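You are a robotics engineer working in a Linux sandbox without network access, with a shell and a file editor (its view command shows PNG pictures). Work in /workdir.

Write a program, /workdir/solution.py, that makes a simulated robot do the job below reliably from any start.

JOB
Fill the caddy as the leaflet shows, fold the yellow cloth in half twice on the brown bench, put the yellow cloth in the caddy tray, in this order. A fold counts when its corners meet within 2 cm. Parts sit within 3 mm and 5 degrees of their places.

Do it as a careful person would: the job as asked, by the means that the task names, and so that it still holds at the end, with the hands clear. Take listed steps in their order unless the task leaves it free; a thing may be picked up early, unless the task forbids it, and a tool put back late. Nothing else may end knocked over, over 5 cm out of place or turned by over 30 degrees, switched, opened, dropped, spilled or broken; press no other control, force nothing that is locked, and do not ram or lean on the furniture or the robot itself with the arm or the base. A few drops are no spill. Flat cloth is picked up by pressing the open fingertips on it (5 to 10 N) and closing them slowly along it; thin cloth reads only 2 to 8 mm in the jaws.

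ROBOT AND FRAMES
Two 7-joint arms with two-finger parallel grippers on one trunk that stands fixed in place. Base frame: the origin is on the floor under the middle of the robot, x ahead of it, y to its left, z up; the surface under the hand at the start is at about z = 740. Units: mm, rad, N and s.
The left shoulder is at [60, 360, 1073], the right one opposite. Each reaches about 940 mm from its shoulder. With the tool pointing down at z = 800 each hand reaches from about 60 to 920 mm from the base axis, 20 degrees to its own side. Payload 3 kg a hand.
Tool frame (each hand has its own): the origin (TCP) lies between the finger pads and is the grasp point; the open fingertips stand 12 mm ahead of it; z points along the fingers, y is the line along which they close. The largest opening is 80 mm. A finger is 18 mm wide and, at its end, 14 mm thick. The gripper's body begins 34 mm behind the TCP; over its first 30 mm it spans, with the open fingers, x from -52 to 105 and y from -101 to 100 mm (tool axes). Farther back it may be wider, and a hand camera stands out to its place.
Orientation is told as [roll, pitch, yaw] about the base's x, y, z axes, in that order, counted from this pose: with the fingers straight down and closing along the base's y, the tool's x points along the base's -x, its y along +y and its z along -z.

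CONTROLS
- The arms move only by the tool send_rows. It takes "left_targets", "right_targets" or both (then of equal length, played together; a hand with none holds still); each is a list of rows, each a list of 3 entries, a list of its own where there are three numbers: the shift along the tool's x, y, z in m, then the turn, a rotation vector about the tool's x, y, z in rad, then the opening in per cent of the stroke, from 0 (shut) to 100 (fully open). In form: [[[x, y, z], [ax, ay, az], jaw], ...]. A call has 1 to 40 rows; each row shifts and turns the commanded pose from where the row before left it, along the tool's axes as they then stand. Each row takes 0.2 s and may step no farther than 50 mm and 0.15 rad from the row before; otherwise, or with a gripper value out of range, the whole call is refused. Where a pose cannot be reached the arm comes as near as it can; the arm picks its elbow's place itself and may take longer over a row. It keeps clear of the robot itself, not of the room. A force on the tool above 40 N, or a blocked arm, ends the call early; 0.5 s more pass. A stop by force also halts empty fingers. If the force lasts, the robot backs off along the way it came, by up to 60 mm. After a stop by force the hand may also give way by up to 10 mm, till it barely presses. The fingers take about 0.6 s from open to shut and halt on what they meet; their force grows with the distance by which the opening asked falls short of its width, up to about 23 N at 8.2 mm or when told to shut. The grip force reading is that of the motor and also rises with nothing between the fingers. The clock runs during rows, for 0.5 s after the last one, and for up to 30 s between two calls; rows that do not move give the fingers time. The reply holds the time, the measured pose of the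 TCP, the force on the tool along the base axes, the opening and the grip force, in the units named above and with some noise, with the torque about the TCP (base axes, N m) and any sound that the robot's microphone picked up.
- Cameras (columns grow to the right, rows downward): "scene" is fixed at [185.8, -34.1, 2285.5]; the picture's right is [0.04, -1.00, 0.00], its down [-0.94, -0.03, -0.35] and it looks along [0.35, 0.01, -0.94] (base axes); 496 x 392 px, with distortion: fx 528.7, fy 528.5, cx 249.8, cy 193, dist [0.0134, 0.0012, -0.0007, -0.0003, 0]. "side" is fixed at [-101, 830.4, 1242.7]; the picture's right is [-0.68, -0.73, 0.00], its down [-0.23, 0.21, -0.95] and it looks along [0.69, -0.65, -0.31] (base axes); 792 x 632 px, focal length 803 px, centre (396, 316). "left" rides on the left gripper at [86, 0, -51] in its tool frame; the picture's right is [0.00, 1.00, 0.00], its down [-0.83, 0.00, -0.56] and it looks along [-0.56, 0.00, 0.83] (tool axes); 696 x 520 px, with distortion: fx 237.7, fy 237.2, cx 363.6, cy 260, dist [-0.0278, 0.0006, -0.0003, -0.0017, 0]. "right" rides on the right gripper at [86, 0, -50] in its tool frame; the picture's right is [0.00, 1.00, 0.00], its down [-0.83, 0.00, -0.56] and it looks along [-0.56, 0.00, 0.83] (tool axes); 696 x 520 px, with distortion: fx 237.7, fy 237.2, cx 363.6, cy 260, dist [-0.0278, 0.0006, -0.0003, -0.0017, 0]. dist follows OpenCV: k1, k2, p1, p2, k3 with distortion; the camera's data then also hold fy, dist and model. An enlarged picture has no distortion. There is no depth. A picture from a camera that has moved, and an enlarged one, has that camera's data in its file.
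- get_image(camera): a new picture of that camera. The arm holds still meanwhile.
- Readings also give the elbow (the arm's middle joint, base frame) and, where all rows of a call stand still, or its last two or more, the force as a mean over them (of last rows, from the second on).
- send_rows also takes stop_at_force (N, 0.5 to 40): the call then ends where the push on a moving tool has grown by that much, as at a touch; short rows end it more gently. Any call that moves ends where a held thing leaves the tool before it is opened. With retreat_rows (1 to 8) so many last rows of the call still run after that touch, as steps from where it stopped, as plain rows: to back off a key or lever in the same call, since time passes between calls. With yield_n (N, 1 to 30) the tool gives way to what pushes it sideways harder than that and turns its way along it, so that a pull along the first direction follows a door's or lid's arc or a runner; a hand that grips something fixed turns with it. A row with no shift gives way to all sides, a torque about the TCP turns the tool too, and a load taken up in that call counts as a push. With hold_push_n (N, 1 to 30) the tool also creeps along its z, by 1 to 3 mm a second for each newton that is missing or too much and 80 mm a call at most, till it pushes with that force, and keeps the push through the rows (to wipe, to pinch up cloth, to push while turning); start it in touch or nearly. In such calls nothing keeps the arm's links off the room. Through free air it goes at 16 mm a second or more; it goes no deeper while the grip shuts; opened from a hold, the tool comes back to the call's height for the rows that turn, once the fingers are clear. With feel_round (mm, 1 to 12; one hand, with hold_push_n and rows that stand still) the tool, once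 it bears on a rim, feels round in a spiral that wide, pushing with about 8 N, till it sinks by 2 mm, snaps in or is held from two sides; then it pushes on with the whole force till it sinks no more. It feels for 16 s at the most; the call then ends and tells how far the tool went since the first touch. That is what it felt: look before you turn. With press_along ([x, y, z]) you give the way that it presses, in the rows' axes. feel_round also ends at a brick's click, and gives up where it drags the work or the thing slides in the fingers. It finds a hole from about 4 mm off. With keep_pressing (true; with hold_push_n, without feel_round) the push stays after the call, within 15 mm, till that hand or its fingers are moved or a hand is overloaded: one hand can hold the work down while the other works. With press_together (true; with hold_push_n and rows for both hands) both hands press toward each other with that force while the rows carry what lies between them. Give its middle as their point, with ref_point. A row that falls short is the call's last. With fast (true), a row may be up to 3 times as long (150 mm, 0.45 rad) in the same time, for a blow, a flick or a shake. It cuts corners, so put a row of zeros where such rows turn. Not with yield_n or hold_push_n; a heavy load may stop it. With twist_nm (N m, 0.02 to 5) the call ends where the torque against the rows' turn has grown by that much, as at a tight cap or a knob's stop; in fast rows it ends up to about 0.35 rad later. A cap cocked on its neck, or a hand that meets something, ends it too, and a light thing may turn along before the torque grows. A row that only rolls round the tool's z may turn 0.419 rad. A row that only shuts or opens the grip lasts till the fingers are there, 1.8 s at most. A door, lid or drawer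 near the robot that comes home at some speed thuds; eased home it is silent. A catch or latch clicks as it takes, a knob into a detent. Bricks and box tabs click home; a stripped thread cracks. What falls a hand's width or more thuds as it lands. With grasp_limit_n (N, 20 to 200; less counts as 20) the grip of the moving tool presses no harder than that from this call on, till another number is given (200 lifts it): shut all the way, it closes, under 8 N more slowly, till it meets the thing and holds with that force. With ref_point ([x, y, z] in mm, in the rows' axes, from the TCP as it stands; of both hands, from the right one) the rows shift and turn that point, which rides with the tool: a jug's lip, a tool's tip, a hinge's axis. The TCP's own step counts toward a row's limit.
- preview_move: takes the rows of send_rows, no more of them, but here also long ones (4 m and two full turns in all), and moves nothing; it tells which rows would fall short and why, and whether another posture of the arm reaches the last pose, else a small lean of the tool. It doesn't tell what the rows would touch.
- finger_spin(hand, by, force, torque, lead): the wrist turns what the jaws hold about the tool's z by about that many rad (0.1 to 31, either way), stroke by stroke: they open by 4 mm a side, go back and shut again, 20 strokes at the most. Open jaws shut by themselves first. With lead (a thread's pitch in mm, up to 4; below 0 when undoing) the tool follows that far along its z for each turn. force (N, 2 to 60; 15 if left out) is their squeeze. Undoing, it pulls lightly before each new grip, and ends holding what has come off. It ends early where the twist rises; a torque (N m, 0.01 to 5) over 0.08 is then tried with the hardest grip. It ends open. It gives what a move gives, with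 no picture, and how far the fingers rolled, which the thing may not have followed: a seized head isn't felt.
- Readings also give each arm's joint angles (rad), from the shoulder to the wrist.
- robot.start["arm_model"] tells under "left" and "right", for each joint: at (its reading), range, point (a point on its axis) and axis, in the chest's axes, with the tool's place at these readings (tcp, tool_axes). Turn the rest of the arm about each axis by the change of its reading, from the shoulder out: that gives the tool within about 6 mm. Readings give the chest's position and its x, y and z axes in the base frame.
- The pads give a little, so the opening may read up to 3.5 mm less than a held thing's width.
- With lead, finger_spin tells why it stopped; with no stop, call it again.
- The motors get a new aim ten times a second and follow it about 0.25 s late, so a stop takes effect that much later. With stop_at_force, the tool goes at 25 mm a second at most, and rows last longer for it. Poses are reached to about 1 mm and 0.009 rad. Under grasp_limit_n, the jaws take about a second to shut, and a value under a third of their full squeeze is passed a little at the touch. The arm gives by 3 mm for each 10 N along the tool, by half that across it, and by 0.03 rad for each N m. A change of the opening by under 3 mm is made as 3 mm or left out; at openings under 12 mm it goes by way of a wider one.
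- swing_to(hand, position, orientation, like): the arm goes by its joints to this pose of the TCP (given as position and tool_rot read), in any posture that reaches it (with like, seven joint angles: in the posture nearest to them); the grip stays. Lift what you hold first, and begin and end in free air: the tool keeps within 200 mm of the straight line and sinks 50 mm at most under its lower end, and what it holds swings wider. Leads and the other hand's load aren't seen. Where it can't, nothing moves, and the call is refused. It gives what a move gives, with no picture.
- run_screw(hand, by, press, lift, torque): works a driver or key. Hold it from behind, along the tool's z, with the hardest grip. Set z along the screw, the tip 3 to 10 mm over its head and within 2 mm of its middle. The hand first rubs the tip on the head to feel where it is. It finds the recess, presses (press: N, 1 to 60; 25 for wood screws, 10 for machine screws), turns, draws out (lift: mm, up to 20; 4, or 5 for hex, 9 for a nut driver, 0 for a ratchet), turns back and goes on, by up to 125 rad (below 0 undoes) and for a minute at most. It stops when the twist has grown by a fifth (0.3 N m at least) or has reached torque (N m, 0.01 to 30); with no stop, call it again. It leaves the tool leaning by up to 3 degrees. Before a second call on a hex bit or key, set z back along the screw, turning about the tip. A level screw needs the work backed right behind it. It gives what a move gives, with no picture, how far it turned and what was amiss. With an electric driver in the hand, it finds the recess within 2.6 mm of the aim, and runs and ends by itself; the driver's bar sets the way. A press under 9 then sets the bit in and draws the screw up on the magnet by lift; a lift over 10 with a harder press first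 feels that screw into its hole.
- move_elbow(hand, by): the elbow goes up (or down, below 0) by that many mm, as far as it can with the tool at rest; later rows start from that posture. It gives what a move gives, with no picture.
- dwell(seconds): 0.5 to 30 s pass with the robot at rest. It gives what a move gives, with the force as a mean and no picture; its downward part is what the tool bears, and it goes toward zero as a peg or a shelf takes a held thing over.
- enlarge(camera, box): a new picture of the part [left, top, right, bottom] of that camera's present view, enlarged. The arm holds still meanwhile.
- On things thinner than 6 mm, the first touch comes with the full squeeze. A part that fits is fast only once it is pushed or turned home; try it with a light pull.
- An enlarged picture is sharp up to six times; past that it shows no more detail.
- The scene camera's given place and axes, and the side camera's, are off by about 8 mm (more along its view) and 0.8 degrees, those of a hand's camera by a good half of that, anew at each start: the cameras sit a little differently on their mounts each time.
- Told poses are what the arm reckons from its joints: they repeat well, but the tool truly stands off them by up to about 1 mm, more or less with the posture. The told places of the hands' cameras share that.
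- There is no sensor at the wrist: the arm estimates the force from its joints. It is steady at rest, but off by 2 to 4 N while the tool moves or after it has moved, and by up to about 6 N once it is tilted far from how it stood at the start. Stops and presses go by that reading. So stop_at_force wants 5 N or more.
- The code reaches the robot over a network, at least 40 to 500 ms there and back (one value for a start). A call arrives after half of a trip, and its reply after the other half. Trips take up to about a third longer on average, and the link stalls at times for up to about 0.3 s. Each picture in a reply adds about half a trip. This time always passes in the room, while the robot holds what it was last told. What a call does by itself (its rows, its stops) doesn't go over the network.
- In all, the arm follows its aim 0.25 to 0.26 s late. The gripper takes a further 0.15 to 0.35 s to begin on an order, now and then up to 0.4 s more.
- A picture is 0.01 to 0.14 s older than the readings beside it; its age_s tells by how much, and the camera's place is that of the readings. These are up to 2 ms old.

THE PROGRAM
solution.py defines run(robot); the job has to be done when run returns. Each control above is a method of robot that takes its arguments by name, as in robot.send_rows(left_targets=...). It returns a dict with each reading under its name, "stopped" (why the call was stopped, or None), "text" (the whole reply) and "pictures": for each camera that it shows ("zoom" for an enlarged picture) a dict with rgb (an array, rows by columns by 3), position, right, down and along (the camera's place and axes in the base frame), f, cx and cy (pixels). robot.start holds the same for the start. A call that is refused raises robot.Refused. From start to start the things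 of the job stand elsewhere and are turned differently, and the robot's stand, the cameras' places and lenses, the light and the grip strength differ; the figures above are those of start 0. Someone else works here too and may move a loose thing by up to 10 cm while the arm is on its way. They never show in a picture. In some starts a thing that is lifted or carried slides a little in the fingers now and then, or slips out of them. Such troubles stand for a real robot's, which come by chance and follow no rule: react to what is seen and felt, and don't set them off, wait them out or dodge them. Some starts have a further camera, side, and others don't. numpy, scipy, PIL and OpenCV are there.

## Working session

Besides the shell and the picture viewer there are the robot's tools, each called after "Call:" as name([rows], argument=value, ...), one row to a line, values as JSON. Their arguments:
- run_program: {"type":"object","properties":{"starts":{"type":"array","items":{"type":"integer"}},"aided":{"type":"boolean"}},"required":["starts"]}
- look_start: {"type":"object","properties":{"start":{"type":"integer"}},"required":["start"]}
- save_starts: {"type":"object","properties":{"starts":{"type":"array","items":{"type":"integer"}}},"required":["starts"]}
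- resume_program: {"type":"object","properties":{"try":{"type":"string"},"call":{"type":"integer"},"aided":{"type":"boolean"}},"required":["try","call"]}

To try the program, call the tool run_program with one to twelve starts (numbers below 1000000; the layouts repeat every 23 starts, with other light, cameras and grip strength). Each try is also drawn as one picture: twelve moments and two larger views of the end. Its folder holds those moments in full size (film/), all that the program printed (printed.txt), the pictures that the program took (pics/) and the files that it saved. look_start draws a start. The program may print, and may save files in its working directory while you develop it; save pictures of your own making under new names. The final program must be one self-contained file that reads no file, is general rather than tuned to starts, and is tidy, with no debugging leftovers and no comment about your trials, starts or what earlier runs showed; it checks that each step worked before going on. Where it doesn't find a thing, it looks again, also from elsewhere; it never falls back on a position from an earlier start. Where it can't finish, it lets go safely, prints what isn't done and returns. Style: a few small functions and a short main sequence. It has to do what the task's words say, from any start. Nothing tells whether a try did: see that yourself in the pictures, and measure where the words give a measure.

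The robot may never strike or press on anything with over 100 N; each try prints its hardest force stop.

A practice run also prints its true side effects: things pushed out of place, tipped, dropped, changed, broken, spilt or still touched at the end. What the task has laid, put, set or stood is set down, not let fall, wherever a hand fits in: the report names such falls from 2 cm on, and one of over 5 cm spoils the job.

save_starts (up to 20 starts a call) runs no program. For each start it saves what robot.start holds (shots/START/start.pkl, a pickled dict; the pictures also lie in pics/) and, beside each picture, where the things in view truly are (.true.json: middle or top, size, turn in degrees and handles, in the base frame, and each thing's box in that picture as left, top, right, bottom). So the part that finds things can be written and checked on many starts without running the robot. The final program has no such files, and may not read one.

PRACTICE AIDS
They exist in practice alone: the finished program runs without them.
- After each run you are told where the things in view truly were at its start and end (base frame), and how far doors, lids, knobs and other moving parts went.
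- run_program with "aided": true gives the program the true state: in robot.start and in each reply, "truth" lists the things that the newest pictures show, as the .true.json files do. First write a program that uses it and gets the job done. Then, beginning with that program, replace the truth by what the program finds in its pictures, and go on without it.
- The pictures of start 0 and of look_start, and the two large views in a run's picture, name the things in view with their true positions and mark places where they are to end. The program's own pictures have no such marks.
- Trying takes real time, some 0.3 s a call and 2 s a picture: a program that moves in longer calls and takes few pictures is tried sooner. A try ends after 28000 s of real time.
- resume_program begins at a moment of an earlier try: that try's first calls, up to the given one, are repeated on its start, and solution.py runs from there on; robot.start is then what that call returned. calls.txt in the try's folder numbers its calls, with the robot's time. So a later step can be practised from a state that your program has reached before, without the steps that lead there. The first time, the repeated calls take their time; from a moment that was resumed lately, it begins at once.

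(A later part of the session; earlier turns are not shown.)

```bash
cd /workdir; cat dev/cloth.py
```

```text
# ---------------------------------------------------------------- seeing the cloth

SIZE = 314.0
PINCH = 52.0
FRONT = 523.0
TRAY = vec(60, 0, -20)


def ahead(heading):
    return turn(heading * UP)[:, 0]


def heading_of(left, right):
    """The direction that is forward for two hands at these points."""
    return np.arctan2(right[0] - left[0], left[1] - right[1])


class Outline:
    """The cloth's outline on the bench, from one view: its rim in steps of 2 mm, and how deep points lie inside it."""

    def __init__(self, view, near, level=BENCH + 2, reach=400):
        self.eye, self.origin = view.eye, at(near, level) - vec(reach, reach, 0)
        ground = self.origin + grid(np.arange(2 * reach), np.arange(2 * reach))
        mask = (sample(yellow(view), view.pixels(ground)) > 0.5).astype(np.uint8).reshape(2 * reach, -1)
        contours = cv2.findContours(cv2.morphologyEx(mask, cv2.MORPH_OPEN, np.ones((2, 2))), cv2.RETR_EXTERNAL, cv2.CHAIN_APPROX_NONE)[0]
        contour = max(contours, key=cv2.contourArea, default=np.zeros((1, 1, 2), np.int32))
        self.area = cv2.contourArea(contour)
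        if self.area < 5000:
            raise Trouble("the cloth was not seen")
        mask = cv2.drawContours(0 * mask, [contour], 0, 1, -1)
        self.inside = cv2.distanceTransform(mask, cv2.DIST_L2, 5)
        self.points = ground[mask.ravel() > 0][::37]
        self.middle = self.points.mean(0)
        rim = gaussian_filter1d(contour[:, 0, ::-1].astype(float), 1.5, axis=0, mode="wrap")
        run = np.r_[0, np.cumsum(norm(np.diff(rim, axis=0)))]
        steps = np.arange(0, run[-1], 2)
        self.rim = self.origin + np.column_stack([np.interp(steps, run, rim[:, 0]), np.interp(steps, run, rim[:, 1]), 0 * steps])
        self.whole = view.shows(view.pixels(self.rim + 6 * unit(self.rim - self.middle))).all()

    def depth(self, points):
        return sample(self.inside, (points - self.origin)[..., 1::-1])

    def still_in(self, view):
        """Whether another view shows the cloth where it was, at one of the heights that it may have."""
        points = self.points[self.depth(self.points) > 6]
        pixels = view.pixels(points + np.linspace(0, 0.15, 4)[:, None, None] * (self.eye - points))
        found = sample(yellow(view), pixels).max(0)[view.shows(pixels).all(0)]
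        log("still", found.mean(), len(found))
        return found.sum() >= 0.92 * len(found)

    def angles(self, chord):
        """The inner angle (degrees) at each point of the rim, between chords of this length."""
        a, b = (unit(np.roll(self.rim, k * chord // 2, 0) - self.rim) for k in (-1, 1))
        return np.degrees(np.arccos(np.clip((a * b).sum(1), -1, 1))) + 180 * (self.depth(self.rim + 5 * unit(a + b)) < 1)

    def tips(self):
        """The places where the rim turns sharply outward, each with its likeness to a free corner."""
        near, far = self.angles(20), self.angles(44)
        sharp = np.flatnonzero((near < 148) & (near == minimum_filter1d(near, 25, mode="wrap")))
        return [(self.rim[i], np.exp(-((near[i] - 94) / 22) ** 2 - ((far[i] - 92) / 22) ** 2)) for i in sharp]

    def heading(self):
        """How far its sides are turned from the base's axes."""
        return np.radians((cv2.minAreaRect(self.rim[:, :2].astype(np.float32))[2] + 45) % 90 - 45)

    def corners(self, heading):
        """Near left, near right, far right and far left corner, as seen along the heading."""
        return vec(*[self.rim[(self.rim @ ahead(heading + k * np.pi / 4)).argmax()] for k in (3, -3, -1, 1)])

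    def oblong(self, heading, widths, lengths):
        """Whether it is four-sided, with its sides across and along the heading within these ranges."""
        c = self.corners(heading)
        sides = norm(c - np.roll(c, -1, 0))
        fill = self.area / (norm(np.cross(c[0] - c[2], c[1] - c[3])) / 2)
        log("oblong", sides, round(fill, 3))
        return all(a < side < b for side, (a, b) in zip(sides, [widths, lengths] * 2)) and 0.95 < fill < 1.13

    def spot_near(self, hand, point, heading, turns=(0.0,)):
        """The place nearest to the point, and the closing direction, at which both open fingertips stand on the cloth."""
        spots, best = point + square(81, 1.5), (1000.0, point, heading)
        for closing in heading + vec(*turns):
            outward = SIDE[hand] * ahead(closing + np.pi / 2)
            pads = spots[:, None] + (PINCH / 2 + 7) * vec(-1, 0, 1)[:, None] * ahead(closing)
            fits = (self.depth(pads) > 8).all(1) & (self.depth(pads + 8 * outward) > 7).all(1) & (pads[..., 0] > FRONT + 6).all(1)
            cost = norm(spots - point) + 16 * abs(closing - heading) + 1000 * ~fits
            best = min(best, (cost.min(), spots[cost.argmin()], closing), key=lambda b: b[0])
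        return best[1:]


def opening_grips(cloth, held, stuck):
    """Grips {hand: (place, closing direction)} by which to open the cloth out, the most promising first.

    A heap is best taken by its two ends, anything wider by the free corners of a long edge; held tells where the hands last let go
    and what the jaws read. If that led nowhere, a hand that had a turned-in edge grips beside it, so that it can fall open."""
    heap = cloth.area < 0.33 * SIZE ** 2
    doubled = max(held, key=lambda h: held[h][1], default=None)
    pairs, inset = [], {h: 75 * (stuck and h == doubled) for h in HANDS}
    for (a, a_free), (b, b_free) in permutations(cloth.tips(), 2):
        heading, length = heading_of(a, b), norm(a - b)
        beside = (cloth.points - a) @ ahead(heading)
        outside = min((beside > 0).mean(), (beside < 0).mean())
        again = sum(min((norm(p[:2] - h[:2]) for h, _ in held.values()), default=100) < 75 for p in (a, b))
        merit = (length + 0.5 * norm(vec(a, b) - cloth.middle).sum()) / SIZE + 0.25 * (a_free + b_free) - 0.15 * again ** 2 - 0.05 * abs(heading)
        if abs(heading) < 1.85 and length > 170 and (heap or length < SIZE + 25):
            pairs.append((merit - (0 if heap else 3 * outside), heading, a, b))
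    pairs.sort(key=lambda p: -p[0])
    for merit, heading, *tips in pairs[:5]:
        log("pair", round(merit, 2), tips[0][:2].round(), tips[1][:2].round())
        for turns in ([0, -30, 30, -60, 60, -90, 90], [0, -20, 20]) * int(merit > pairs[0][0] - 0.35):
            yield {h: cloth.spot_near(h, tip - SIDE[h] * inset[h] * ahead(heading + np.pi / 2), heading, np.radians(turns)) for h, tip in zip(HANDS, tips)}


# ---------------------------------------------------------------- holding the cloth

def tool_at(tip, axes, opening=0.0):
    """The tool's pose with the lowest edge of its fingertips at the height of tip."""
    return tip - 12 * axes[:, 2] + (9 * abs(axes[2, 0]) + (opening / 2 + 14) * abs(axes[2, 1])) * UP, axes, opening


def cloth_axes(hand, closing, tilt, lean=0.0):
    """Tool axes that close in this direction, with the wrist tilted outward and leaning back."""
    return turn(-lean * ahead(closing + np.pi / 2)) @ aim(closing - SIDE[hand] * np.pi / 2, tilt)


def best_tilt(hand, scene, place, closing, liked=0.15, lean=0.0):
    """The tilt that suits a hand on the bench at this place, and by how many mm."""
    balls = scene.fixtures()

    def spare(tilt):
        pose = tool_at(at(place, BENCH + 2), cloth_axes(hand, closing, tilt, lean))[:2]
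        return min(spare_reach(hand, *pose), clearance(*pose, HULL, balls), 18)

    tilt = max(np.arange(-0.6, 0.39, 0.05), key=lambda t: spare(t) - 8 * abs(t - liked))
    return tilt, spare(tilt)


def paths(poses):
    return {h: [pose[h] for pose in poses] for h in poses[0]}


def gaps(bot):
    return [round(bot.gap(h), 1) for h in HANDS]


def holds_cloth(bot, hand):
    return bot.jaw[hand] == 0 and bot.gap(hand) > 0.8


def follow(bot, poses, **options):
    """Moves through poses {hand: (position, axes, opening)}, and checks that the hands arrive and keep what they held."""
    holding = [h for h in poses[0] if holds_cloth(bot, h) and poses[-1][h][2] == 0]
    stopped = bot.both(paths(poses), **options)
    if not all(holds_cloth(bot, h) for h in holding):
        raise Trouble("the cloth slipped out")
    if "stop_at_force" not in options and max(norm(bot.pos(h) - pose[0]) for h, pose in poses[-1].items()) > 12:
        log("SHORT", {h: (bot.pos(h), pose[0]) for h, pose in poses[-1].items()}, re.findall(r"\(row.*", bot.state["text"]))
        raise Trouble(f"a hand did not get there: {stopped}")


def raised(bot, height):
    return {h: (at(bot.pos(h), max(bot.pos(h)[2], BENCH + height)), None, bot.jaw[h]) for h in HANDS}


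def withdraw(bot, hand):
    """Takes a hand up and away to its side, turning it only when it is clear of the other."""
    up = at(bot.pos(hand), max(bot.pos(hand)[2], BENCH + 150))
    away = up + 130 * unit(at(parked(hand)[0] - up, 0))
    if norm(up - parked(hand)[0]) > 20:
        path = [(up, None, max(bot.jaw[hand], 26)), (away, None, None), parked(hand)]
        bot.move(hand, *path)
        if norm(bot.pos(hand) - parked(hand)[0]) > 20:
            bot.move(other(hand), (bot.pos(other(hand)) + 170 * UP, None, None))
            follow(bot, [{hand: pose} for pose in path[1:]])


def press(bot, hands, openings, push):
    """Runs the fingers through the openings while their tips press on the cloth; goes on from where a false stop left them."""
    for _ in range(3):
        if not bot.play({h: [[[0, 0, 0], [0, 0, 0], opening / 0.8] for opening in openings] for h in hands}, hold_push_n=push):
            break
        openings = [opening for opening in openings if opening < max(map(bot.gap, hands))] or [0]


def pinch(bot, cloth, over, width=PINCH, push=10):
    """Pinches up the cloth where it was seen; over gives the hands' poses at a height above their places."""
    if not cloth.still_in(bot.look(next(iter(over(0))))):
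        raise Trouble("the cloth has been moved")
    follow(bot, [over(12)] * 2, step=30)
    press(bot, over(0), [width] * 4 + list(np.linspace(width, 0, int(width / 6.5))) + [0], push)
    log("shut", gaps(bot), [round(bot.pos(h)[2] - pose[0][2], 1) for h, pose in over(0).items()])
    bot.both(paths([over(z, 0) for z in (8, 20, 20)]))
    log("pinched", gaps(bot), trc(bot))
    if not all(holds_cloth(bot, h) for h in over(0)):
        bot.both(paths([over(8, 0), over(8), over(8), over(130)]))
        raise Trouble("the pinch did not take")


class Hold:
    """One hand on the cloth, or both side by side: where they are, and the moves that keep them so.

    grips gives each hand's place and closing direction, and hang how far the cloth will hang below the fingertips."""

    def __init__(self, bot, scene, grips, hang, tilt, width=PINCH, lane=None):
        self.bot, self.scene, self.grips, self.hang, self.width = bot, scene, grips, hang, width
        places, closings = zip(*grips.values())
        self.middle, self.span = np.mean(places, 0), max(norm(places[0] - places[-1]) - 2, 0)
        self.heading = heading_of(*places) if self.span else closings[0]
        near = HANDS[int(self.heading < 0)]
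        tilts, spares = zip(*[best_tilt(h, scene, *grips[h], tilt + 0.25 * abs(np.sin(self.heading)) * (h == near)) for h in grips])
        self.tilt = dict(zip(grips, tilts))
        self.approach = [self.over(150), self.over(130), self.over(130)]
        if self.span:
            self.approach[0][near] = self.approach[0][near][0] + 110 * SIDE[near] * ahead(self.heading + np.pi / 2), *self.approach[0][near][1:]
        self.front = scene.lane(FRONT + 70, max(self.span, 290)) if lane is None else vec(FRONT + 70, lane, BENCH)
        self.lift = [self.pose(self.middle + t * (self.front - self.middle), (1 - t) * self.heading, max(t * hang, min(hang, 180)) + 40)
                     for t in np.linspace(0, 1, 7)]
        self.possible = min(spares) > 0 and bot.reaches(paths(self.approach + [self.over(0)] + self.lift))
        log("hold", {h: (g[0][:2].round(), round(np.degrees(g[1]))) for h, g in grips.items()}, np.round(tilts, 2), np.round(spares), self.possible)

    def over(self, height, opening=None):
        opening = self.width if opening is None else opening
        return {h: tool_at(at(place, BENCH + height), cloth_axes(h, closing, self.tilt[h]), opening) for h, (place, closing) in self.grips.items()}

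    def side(self, hand, middle, heading=0.0):
        return middle + SIDE[hand] * self.span / 2 * ahead(heading + np.pi / 2)

    def pose(self, middle, heading, height, lean=0.0, opening=0.0):
        return {h: tool_at(at(self.side(h, middle, heading), BENCH + height), cloth_axes(h, heading, tilt, lean), opening) for h, tilt in self.tilt.items()}

    def take(self, cloth, push, **pace):
        """Pinches the cloth up, lifts it and brings it round to the front of the bench."""
        log("AT", *[f"{g[0][0]:.0f} {g[0][1]:.0f} {np.cos(g[1]):.2f} {np.sin(g[1]):.2f}" for g in self.grips.values()])
        follow(self.bot, self.approach)
        pinch(self.bot, cloth, self.over, self.width, push)
        follow(self.bot, self.lift, **pace)

    def stretch(self):
        """Draws the hands apart till the cloth between them is taut."""
        self.span, self.tilt = 410.0, dict.fromkeys(HANDS, 0.2)
        follow(self.bot, [self.pose(self.front, 0, self.hang + 40)], step=2.5, stop_at_force=6)
        self.span = norm(np.subtract(*[self.bot.pos(h) + 12 * self.bot.rot(h)[:, 2] for h in HANDS])) - 7
        self.front = self.scene.lane(FRONT + 70, self.span)
        log("stretched", round(self.span), gaps(self.bot), trc(self.bot))

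    def lay(self, margin, thickness, **pace):
        """Draws the hanging cloth over the bench's front edge and the margin beyond, and lets go.

        The opened fingers stroke the pleat that they held down flat."""
        hang, lean = self.hang, self.hang / 1100
        front, late, end, stroke = (vec(FRONT + x, self.front[1], 0) for x in (
            -80, hang * 2 / 3 + margin, hang + margin, hang + margin + self.width / 2 + 16))
        self.tilt = {h: best_tilt(h, self.scene, self.side(h, stroke), 0, tilt, lean)[0] for h, tilt in self.tilt.items()}
        follow(self.bot, [self.pose(front, 0, hang + 40)] * 4, **pace)
        log("hang", gaps(self.bot), np.round(list(self.tilt.values()), 2), trc(self.bot))
        follow(self.bot, [self.pose(front, 0, hang / 2 + 10), self.pose(late, 0, 10 + hang / 9, lean / 2), self.pose(end, 0, 8 + thickness / 3, lean)], **pace)
        log("laid", gaps(self.bot), trc(self.bot))
        held = {h: (self.side(h, end + [25, 0, 0]), self.bot.gap(h)) for h in self.grips}
        self.bot.both({h: [(None, None, 26)] for h in self.grips})
        self.bot.both(paths([self.pose(stroke, 0, thickness, lean, 26)]), step=14)
        follow(self.bot, [raised(self.bot, 140)])
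        return held


def find_hold(bot, scene, choices, hang, tilts=(0.15, 0.35), **options):
    """A hold with the first of these grips that the hands can take, or None."""
    holds = (Hold(bot, scene, grips, hang, tilt, **options) for grips in choices for tilt in tilts)
    return next((hold for hold in holds if hold.possible), None)


# ---------------------------------------------------------------- opening out and folding

def see_cloth(bot, scene, near):
    """The cloth's outline from above; the left hand looks where it is expected, then round about."""
    withdraw(bot, "right")
    for around in (None, None, 0, None, 300, None, -300, None):
        place = near if around is None else scene.lane(700) + [0, around, 0]
        follow(bot, [{"left": raised(bot, 140)["left"]}] + [{"left": viewpoint("left", place - [30, 0, 0], 0.0, 1080)}] * 2)
        try:
            cloth = Outline(bot.look("left"), place)
            near = cloth.middle
            if norm(near[:2] - place[:2]) < 150:
                cloth = Outline(bot.look("left", near + 1.15 * (cloth.rim - near)), near, reach=300)
                log("SEEN", round(cloth.area / SIZE ** 2, 2), cloth.whole, trc(bot))
                if cloth.whole:
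                    return cloth
        except Trouble:
            pass
    raise Trouble("the cloth was not found")


def drag_out(bot, scene, hand):
    """Lifts the cloth with the one hand that holds it, and lays it out along the bench; returns where it let go."""
    withdraw(bot, other(hand))
    stations = [bot.pos(hand)] + [scene.lane(x) + [0, y, z] for x, y, z in ((FRONT + 90, -190, 400), (FRONT + 130, 215, 30))]
    stations[0][2] = max(stations[0][2], BENCH + 300)
    poses = [{hand: (*within_reach(hand, place, aim(bearing(hand, place), 0.35)), 0)} for place in stations]
    follow(bot, [{hand: raised(bot, 120)[hand]}] + poses, step=30)
    held = {hand: (bot.pos(hand), bot.gap(hand))}
    bot.grip(hand, 60)
    return held


def shake_out(bot, scene, cloth, tips):
    """Takes the cloth by the first of these tips that a hand reaches, and lays it anew."""
    for tip in tips:
        inward = cloth.middle - tip
        for hand in HANDS:
            across = bearing(hand, tip) + SIDE[hand] * np.pi / 2
            closing = (np.arctan2(inward[1], inward[0]) - across + np.pi / 2) % np.pi - np.pi / 2 + across
            place, closing = cloth.spot_near(hand, tip, closing, np.radians([0, -30, 30, -60, 60]))
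            tilt, spare = best_tilt(hand, scene, place, closing)

            def over(height, opening=PINCH):
                return {hand: tool_at(at(place, BENCH + height), cloth_axes(hand, closing, tilt), opening)}

            approach = [{other(hand): parked(other(hand)), **over(z)} for z in (150, 130, 0)]
            if spare > 0 and bot.reaches(paths(approach)):
                log("shake AT", f"{place[0]:.0f} {place[1]:.0f} {np.cos(closing):.2f} {np.sin(closing):.2f}")
                follow(bot, approach[:2])
                pinch(bot, cloth, over)
                return drag_out(bot, scene, hand)
    raise Trouble("the cloth is out of reach")


def open_out(bot, scene, cloth, held, stuck):
    """One step toward a flat cloth; stuck counts the steps that have not helped. Returns where the hands let go and what they read."""
    hold = None if stuck > 2 else find_hold(bot, scene, opening_grips(cloth, held, stuck == 1 and cloth.area > 0.6 * SIZE ** 2), 275)
    if hold is None:
        away = np.mean([cloth.middle] + [place for place, _ in held.values()], 0)
        return shake_out(bot, scene, cloth, [tip for tip, _ in sorted(cloth.tips(), key=lambda t: -norm(t[0] - away) - 40 * t[1])])
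    hold.take(cloth, 11, step=35)
    hold.stretch()
    return hold.lay(-25, 7, step=24)


def on_rim(cloth, points):
    return vec(*[cloth.rim[norm(cloth.rim - point).argmin()] for point in points])


def first_fold(bot, scene, cloth):
    """Lifts the cloth by its middle line with both hands, so that the halves hang together, and lays them down."""
    near, far = cloth.corners(0)[:2], cloth.corners(0)[:1:-1]
    ends = on_rim(cloth, near + (SIZE / 2 - 2) * unit(far - near))
    grips = {h: (end, heading_of(*ends)) for h, end in zip(HANDS, ends + 22 * unit(ends[::-1] - ends))}
    hold = find_hold(bot, scene, [grips], 127, width=58)
    if hold is None:
        raise Trouble("the middle of the cloth is out of reach")
    hold.take(cloth, 15, step=22, spin=0.1)
    return hold.lay(35, 9.5, step=14)


def second_fold(bot, scene, cloth):
    """Lifts the doubled cloth by the middle of its crease, where a pinch takes both layers, and lays it down within the right hand's reach."""
    corners = cloth.corners(0)
    closed, opened = on_rim(cloth, (corners[2:].mean(0), corners[:2].mean(0)))
    grips = {"left": (closed + 56 * unit(opened - closed), heading_of(closed, opened))}
    hold = find_hold(bot, scene, [grips], 150, (0.0, 0.2, 0.35), width=64, lane=max(scene.caddy[1] + 255, 10))
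    if hold is None:
        raise Trouble("the crease is out of reach")
    hold.take(cloth, 22, step=18, spin=0.1)
    return hold.lay(15, 20, step=14)


def stow(bot, scene, cloth):
    """Takes the folded cloth by its far edge and draws it over the tray's left wall onto the tray's floor.

    The finger on top stands still and holds the layers in place while the other one turns the edge up."""
    corners = cloth.corners(cloth.heading())
    heading, edge = heading_of(corners[3], corners[2]), on_rim(cloth, [corners[2:].mean(0)])[0]
    tray, width = scene.caddy + scene.caddy_axes @ TRAY, 60.0

    def pose(tip, closing, tilt, lean, opening=0.0):
        return {"right": tool_at(tip, turn(-lean * ahead(closing + np.pi / 2)) @ aim(closing - np.pi / 2, -tilt), opening)}

    def over(height, opening=width):
        return pose(at(edge + (12 - width + opening / 2) * ahead(heading), BENCH + height), heading, tilt, -0.03, opening)

    def into(y, z, lean, opening=0.0):
        return pose(tray + [0, y, z], 1.5 * np.pi, tilt, lean, opening)

    for tilt in np.arange(0.1, 0.6, 0.05):
        if min(spare_reach("right", *p["right"][:2]) for p in (over(0), over(220), into(175, 200, -0.2), into(-60, 14, 0.15))) > 12:
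            break
    log("stow", np.degrees(heading), edge, tilt)

    withdraw(bot, "left")
    follow(bot, [over(150)] * 2)
    follow(bot, [over(14)] * 2, step=30)
    press(bot, ["right"], [width] * 5, 16)
    log("pressed", bot.pos("right") - over(0)["right"][0], bot.force("right"), bot.state["right_torque"], trc(bot))
    shift = bot.rot("right").T @ ahead(heading) * -width / 36000
    openings = np.r_[np.linspace(width, 0, 19)[1:], 0]
    bot.play({"right": [[(shift * (k > 0)).tolist(), [0, 0, 0], opening / 0.8] for k, opening in enumerate(openings)]}, hold_push_n=16)
    bot.grip("right", 0)
    log("shut", gaps(bot), bot.pos("right") - over(0, 0)["right"][0], bot.force("right"), trc(bot))
    follow(bot, [over(20, 0), {"right": (over(210, 0)["right"][0] - 20 * ahead(heading), None, 0)}], step=15)
    log("hang", gaps(bot), trc(bot))
    follow(bot, [into(175, 205, -0.2)] * 4, step=20, spin=0.12)
    log("hang", gaps(bot), trc(bot))
    follow(bot, [into(175, 155, -0.2), into(130, 120, -0.1), into(70, 78, 0)], step=12)
    follow(bot, [into(-5, 32, 0.1), into(-48, 14, 0.15)], step=12)
    log("laid", gaps(bot), trc(bot))
    bot.grip("right", 26)
    follow(bot, [into(-62, 34, 0.15, 26), into(-60, 150, 0.15, 26)], step=12)
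    follow(bot, [{"right": viewpoint("right", tray + [20, 0, 0], np.pi, 1000, 60)}] * 2)
    bot.look("right", tray + square(130, 130))
    close_up(bot, "right", vec(*truth(bot, "cloth")["own_corners"]).mean(0))
    log("END", trc(bot))


def recover(bot, scene):
    """Lays down whatever cloth a hand still holds."""
    for hand in HANDS:
        if holds_cloth(bot, hand):
            try:
                return drag_out(bot, scene, hand)
            except Trouble as trouble:
                log("TROUBLE in recover", trouble)
    return {}


STEPS = 25


def close_up(bot, hand, point):
    yaw = np.pi if point[0] > 660 else 0.0
    follow(bot, [{hand: viewpoint(hand, point, yaw, 900, -20 * (yaw == 0))}] * 2)
    bot.look(hand, point + square(50, 50))
    log("CLOSE", trc(bot))


def fold_cloth(bot, scene):
    """Opens the cloth out and folds it twice, looking after each step; returns its outline."""
    whole, half = (SIZE - 12, SIZE + 12), (SIZE / 2 - 25, SIZE / 2 + 14)
    last, held, best, stuck, near = None, {}, 0, 0, scene.cloth
    for _ in range(STEPS):
        cloth = see_cloth(bot, scene, near)
        near = scene.lane(680)
        own = vec(*truth(bot, "cloth")["own_corners"])
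        apart = np.sort(norm(own[:, None, :2] - own[:, :2]), 1)
        try:
            if last == second_fold:
                close_up(bot, "left", own.mean(0))
                log("FOLD2", apart.max().round(), cloth.oblong(cloth.heading(), half, half), trc(bot))
                if apart.max() < 24:
                    return cloth
                last, best, stuck = None, 0, 0
                held = shake_out(bot, scene, cloth, [cloth.corners(cloth.heading())[1] + 30 * ahead(cloth.heading() + np.pi / 4)])
                continue
            if last == first_fold:
                for corner in cloth.corners(0)[:2]:
                    bot.look("left", corner + square(50, 50))
                log("FOLD1", apart[:, 1].max().round(), cloth.oblong(0, whole, half), trc(bot))
            if last == first_fold and apart[:, 1].max() < 13:
                last, held = second_fold, second_fold(bot, scene, cloth)
                near = held["left"][0] - [70, 20, 0]
            elif last == open_out and cloth.oblong(0, whole, (SIZE - 62, SIZE + 10)):
                last, held, best = first_fold, first_fold(bot, scene, cloth), 0
            else:
                best, stuck = (cloth.area, 0) if cloth.area > 1.06 * best or stuck > 2 else (best, stuck + 1)
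                log("stuck", stuck)
                last, held = open_out, open_out(bot, scene, cloth, held, stuck)
                best *= stuck < 3
        except Trouble as trouble:
            log("TROUBLE", trouble, gaps(bot), trc(bot))
            last, held = None, recover(bot, scene) or held
    raise Trouble("the cloth is not folded")
```

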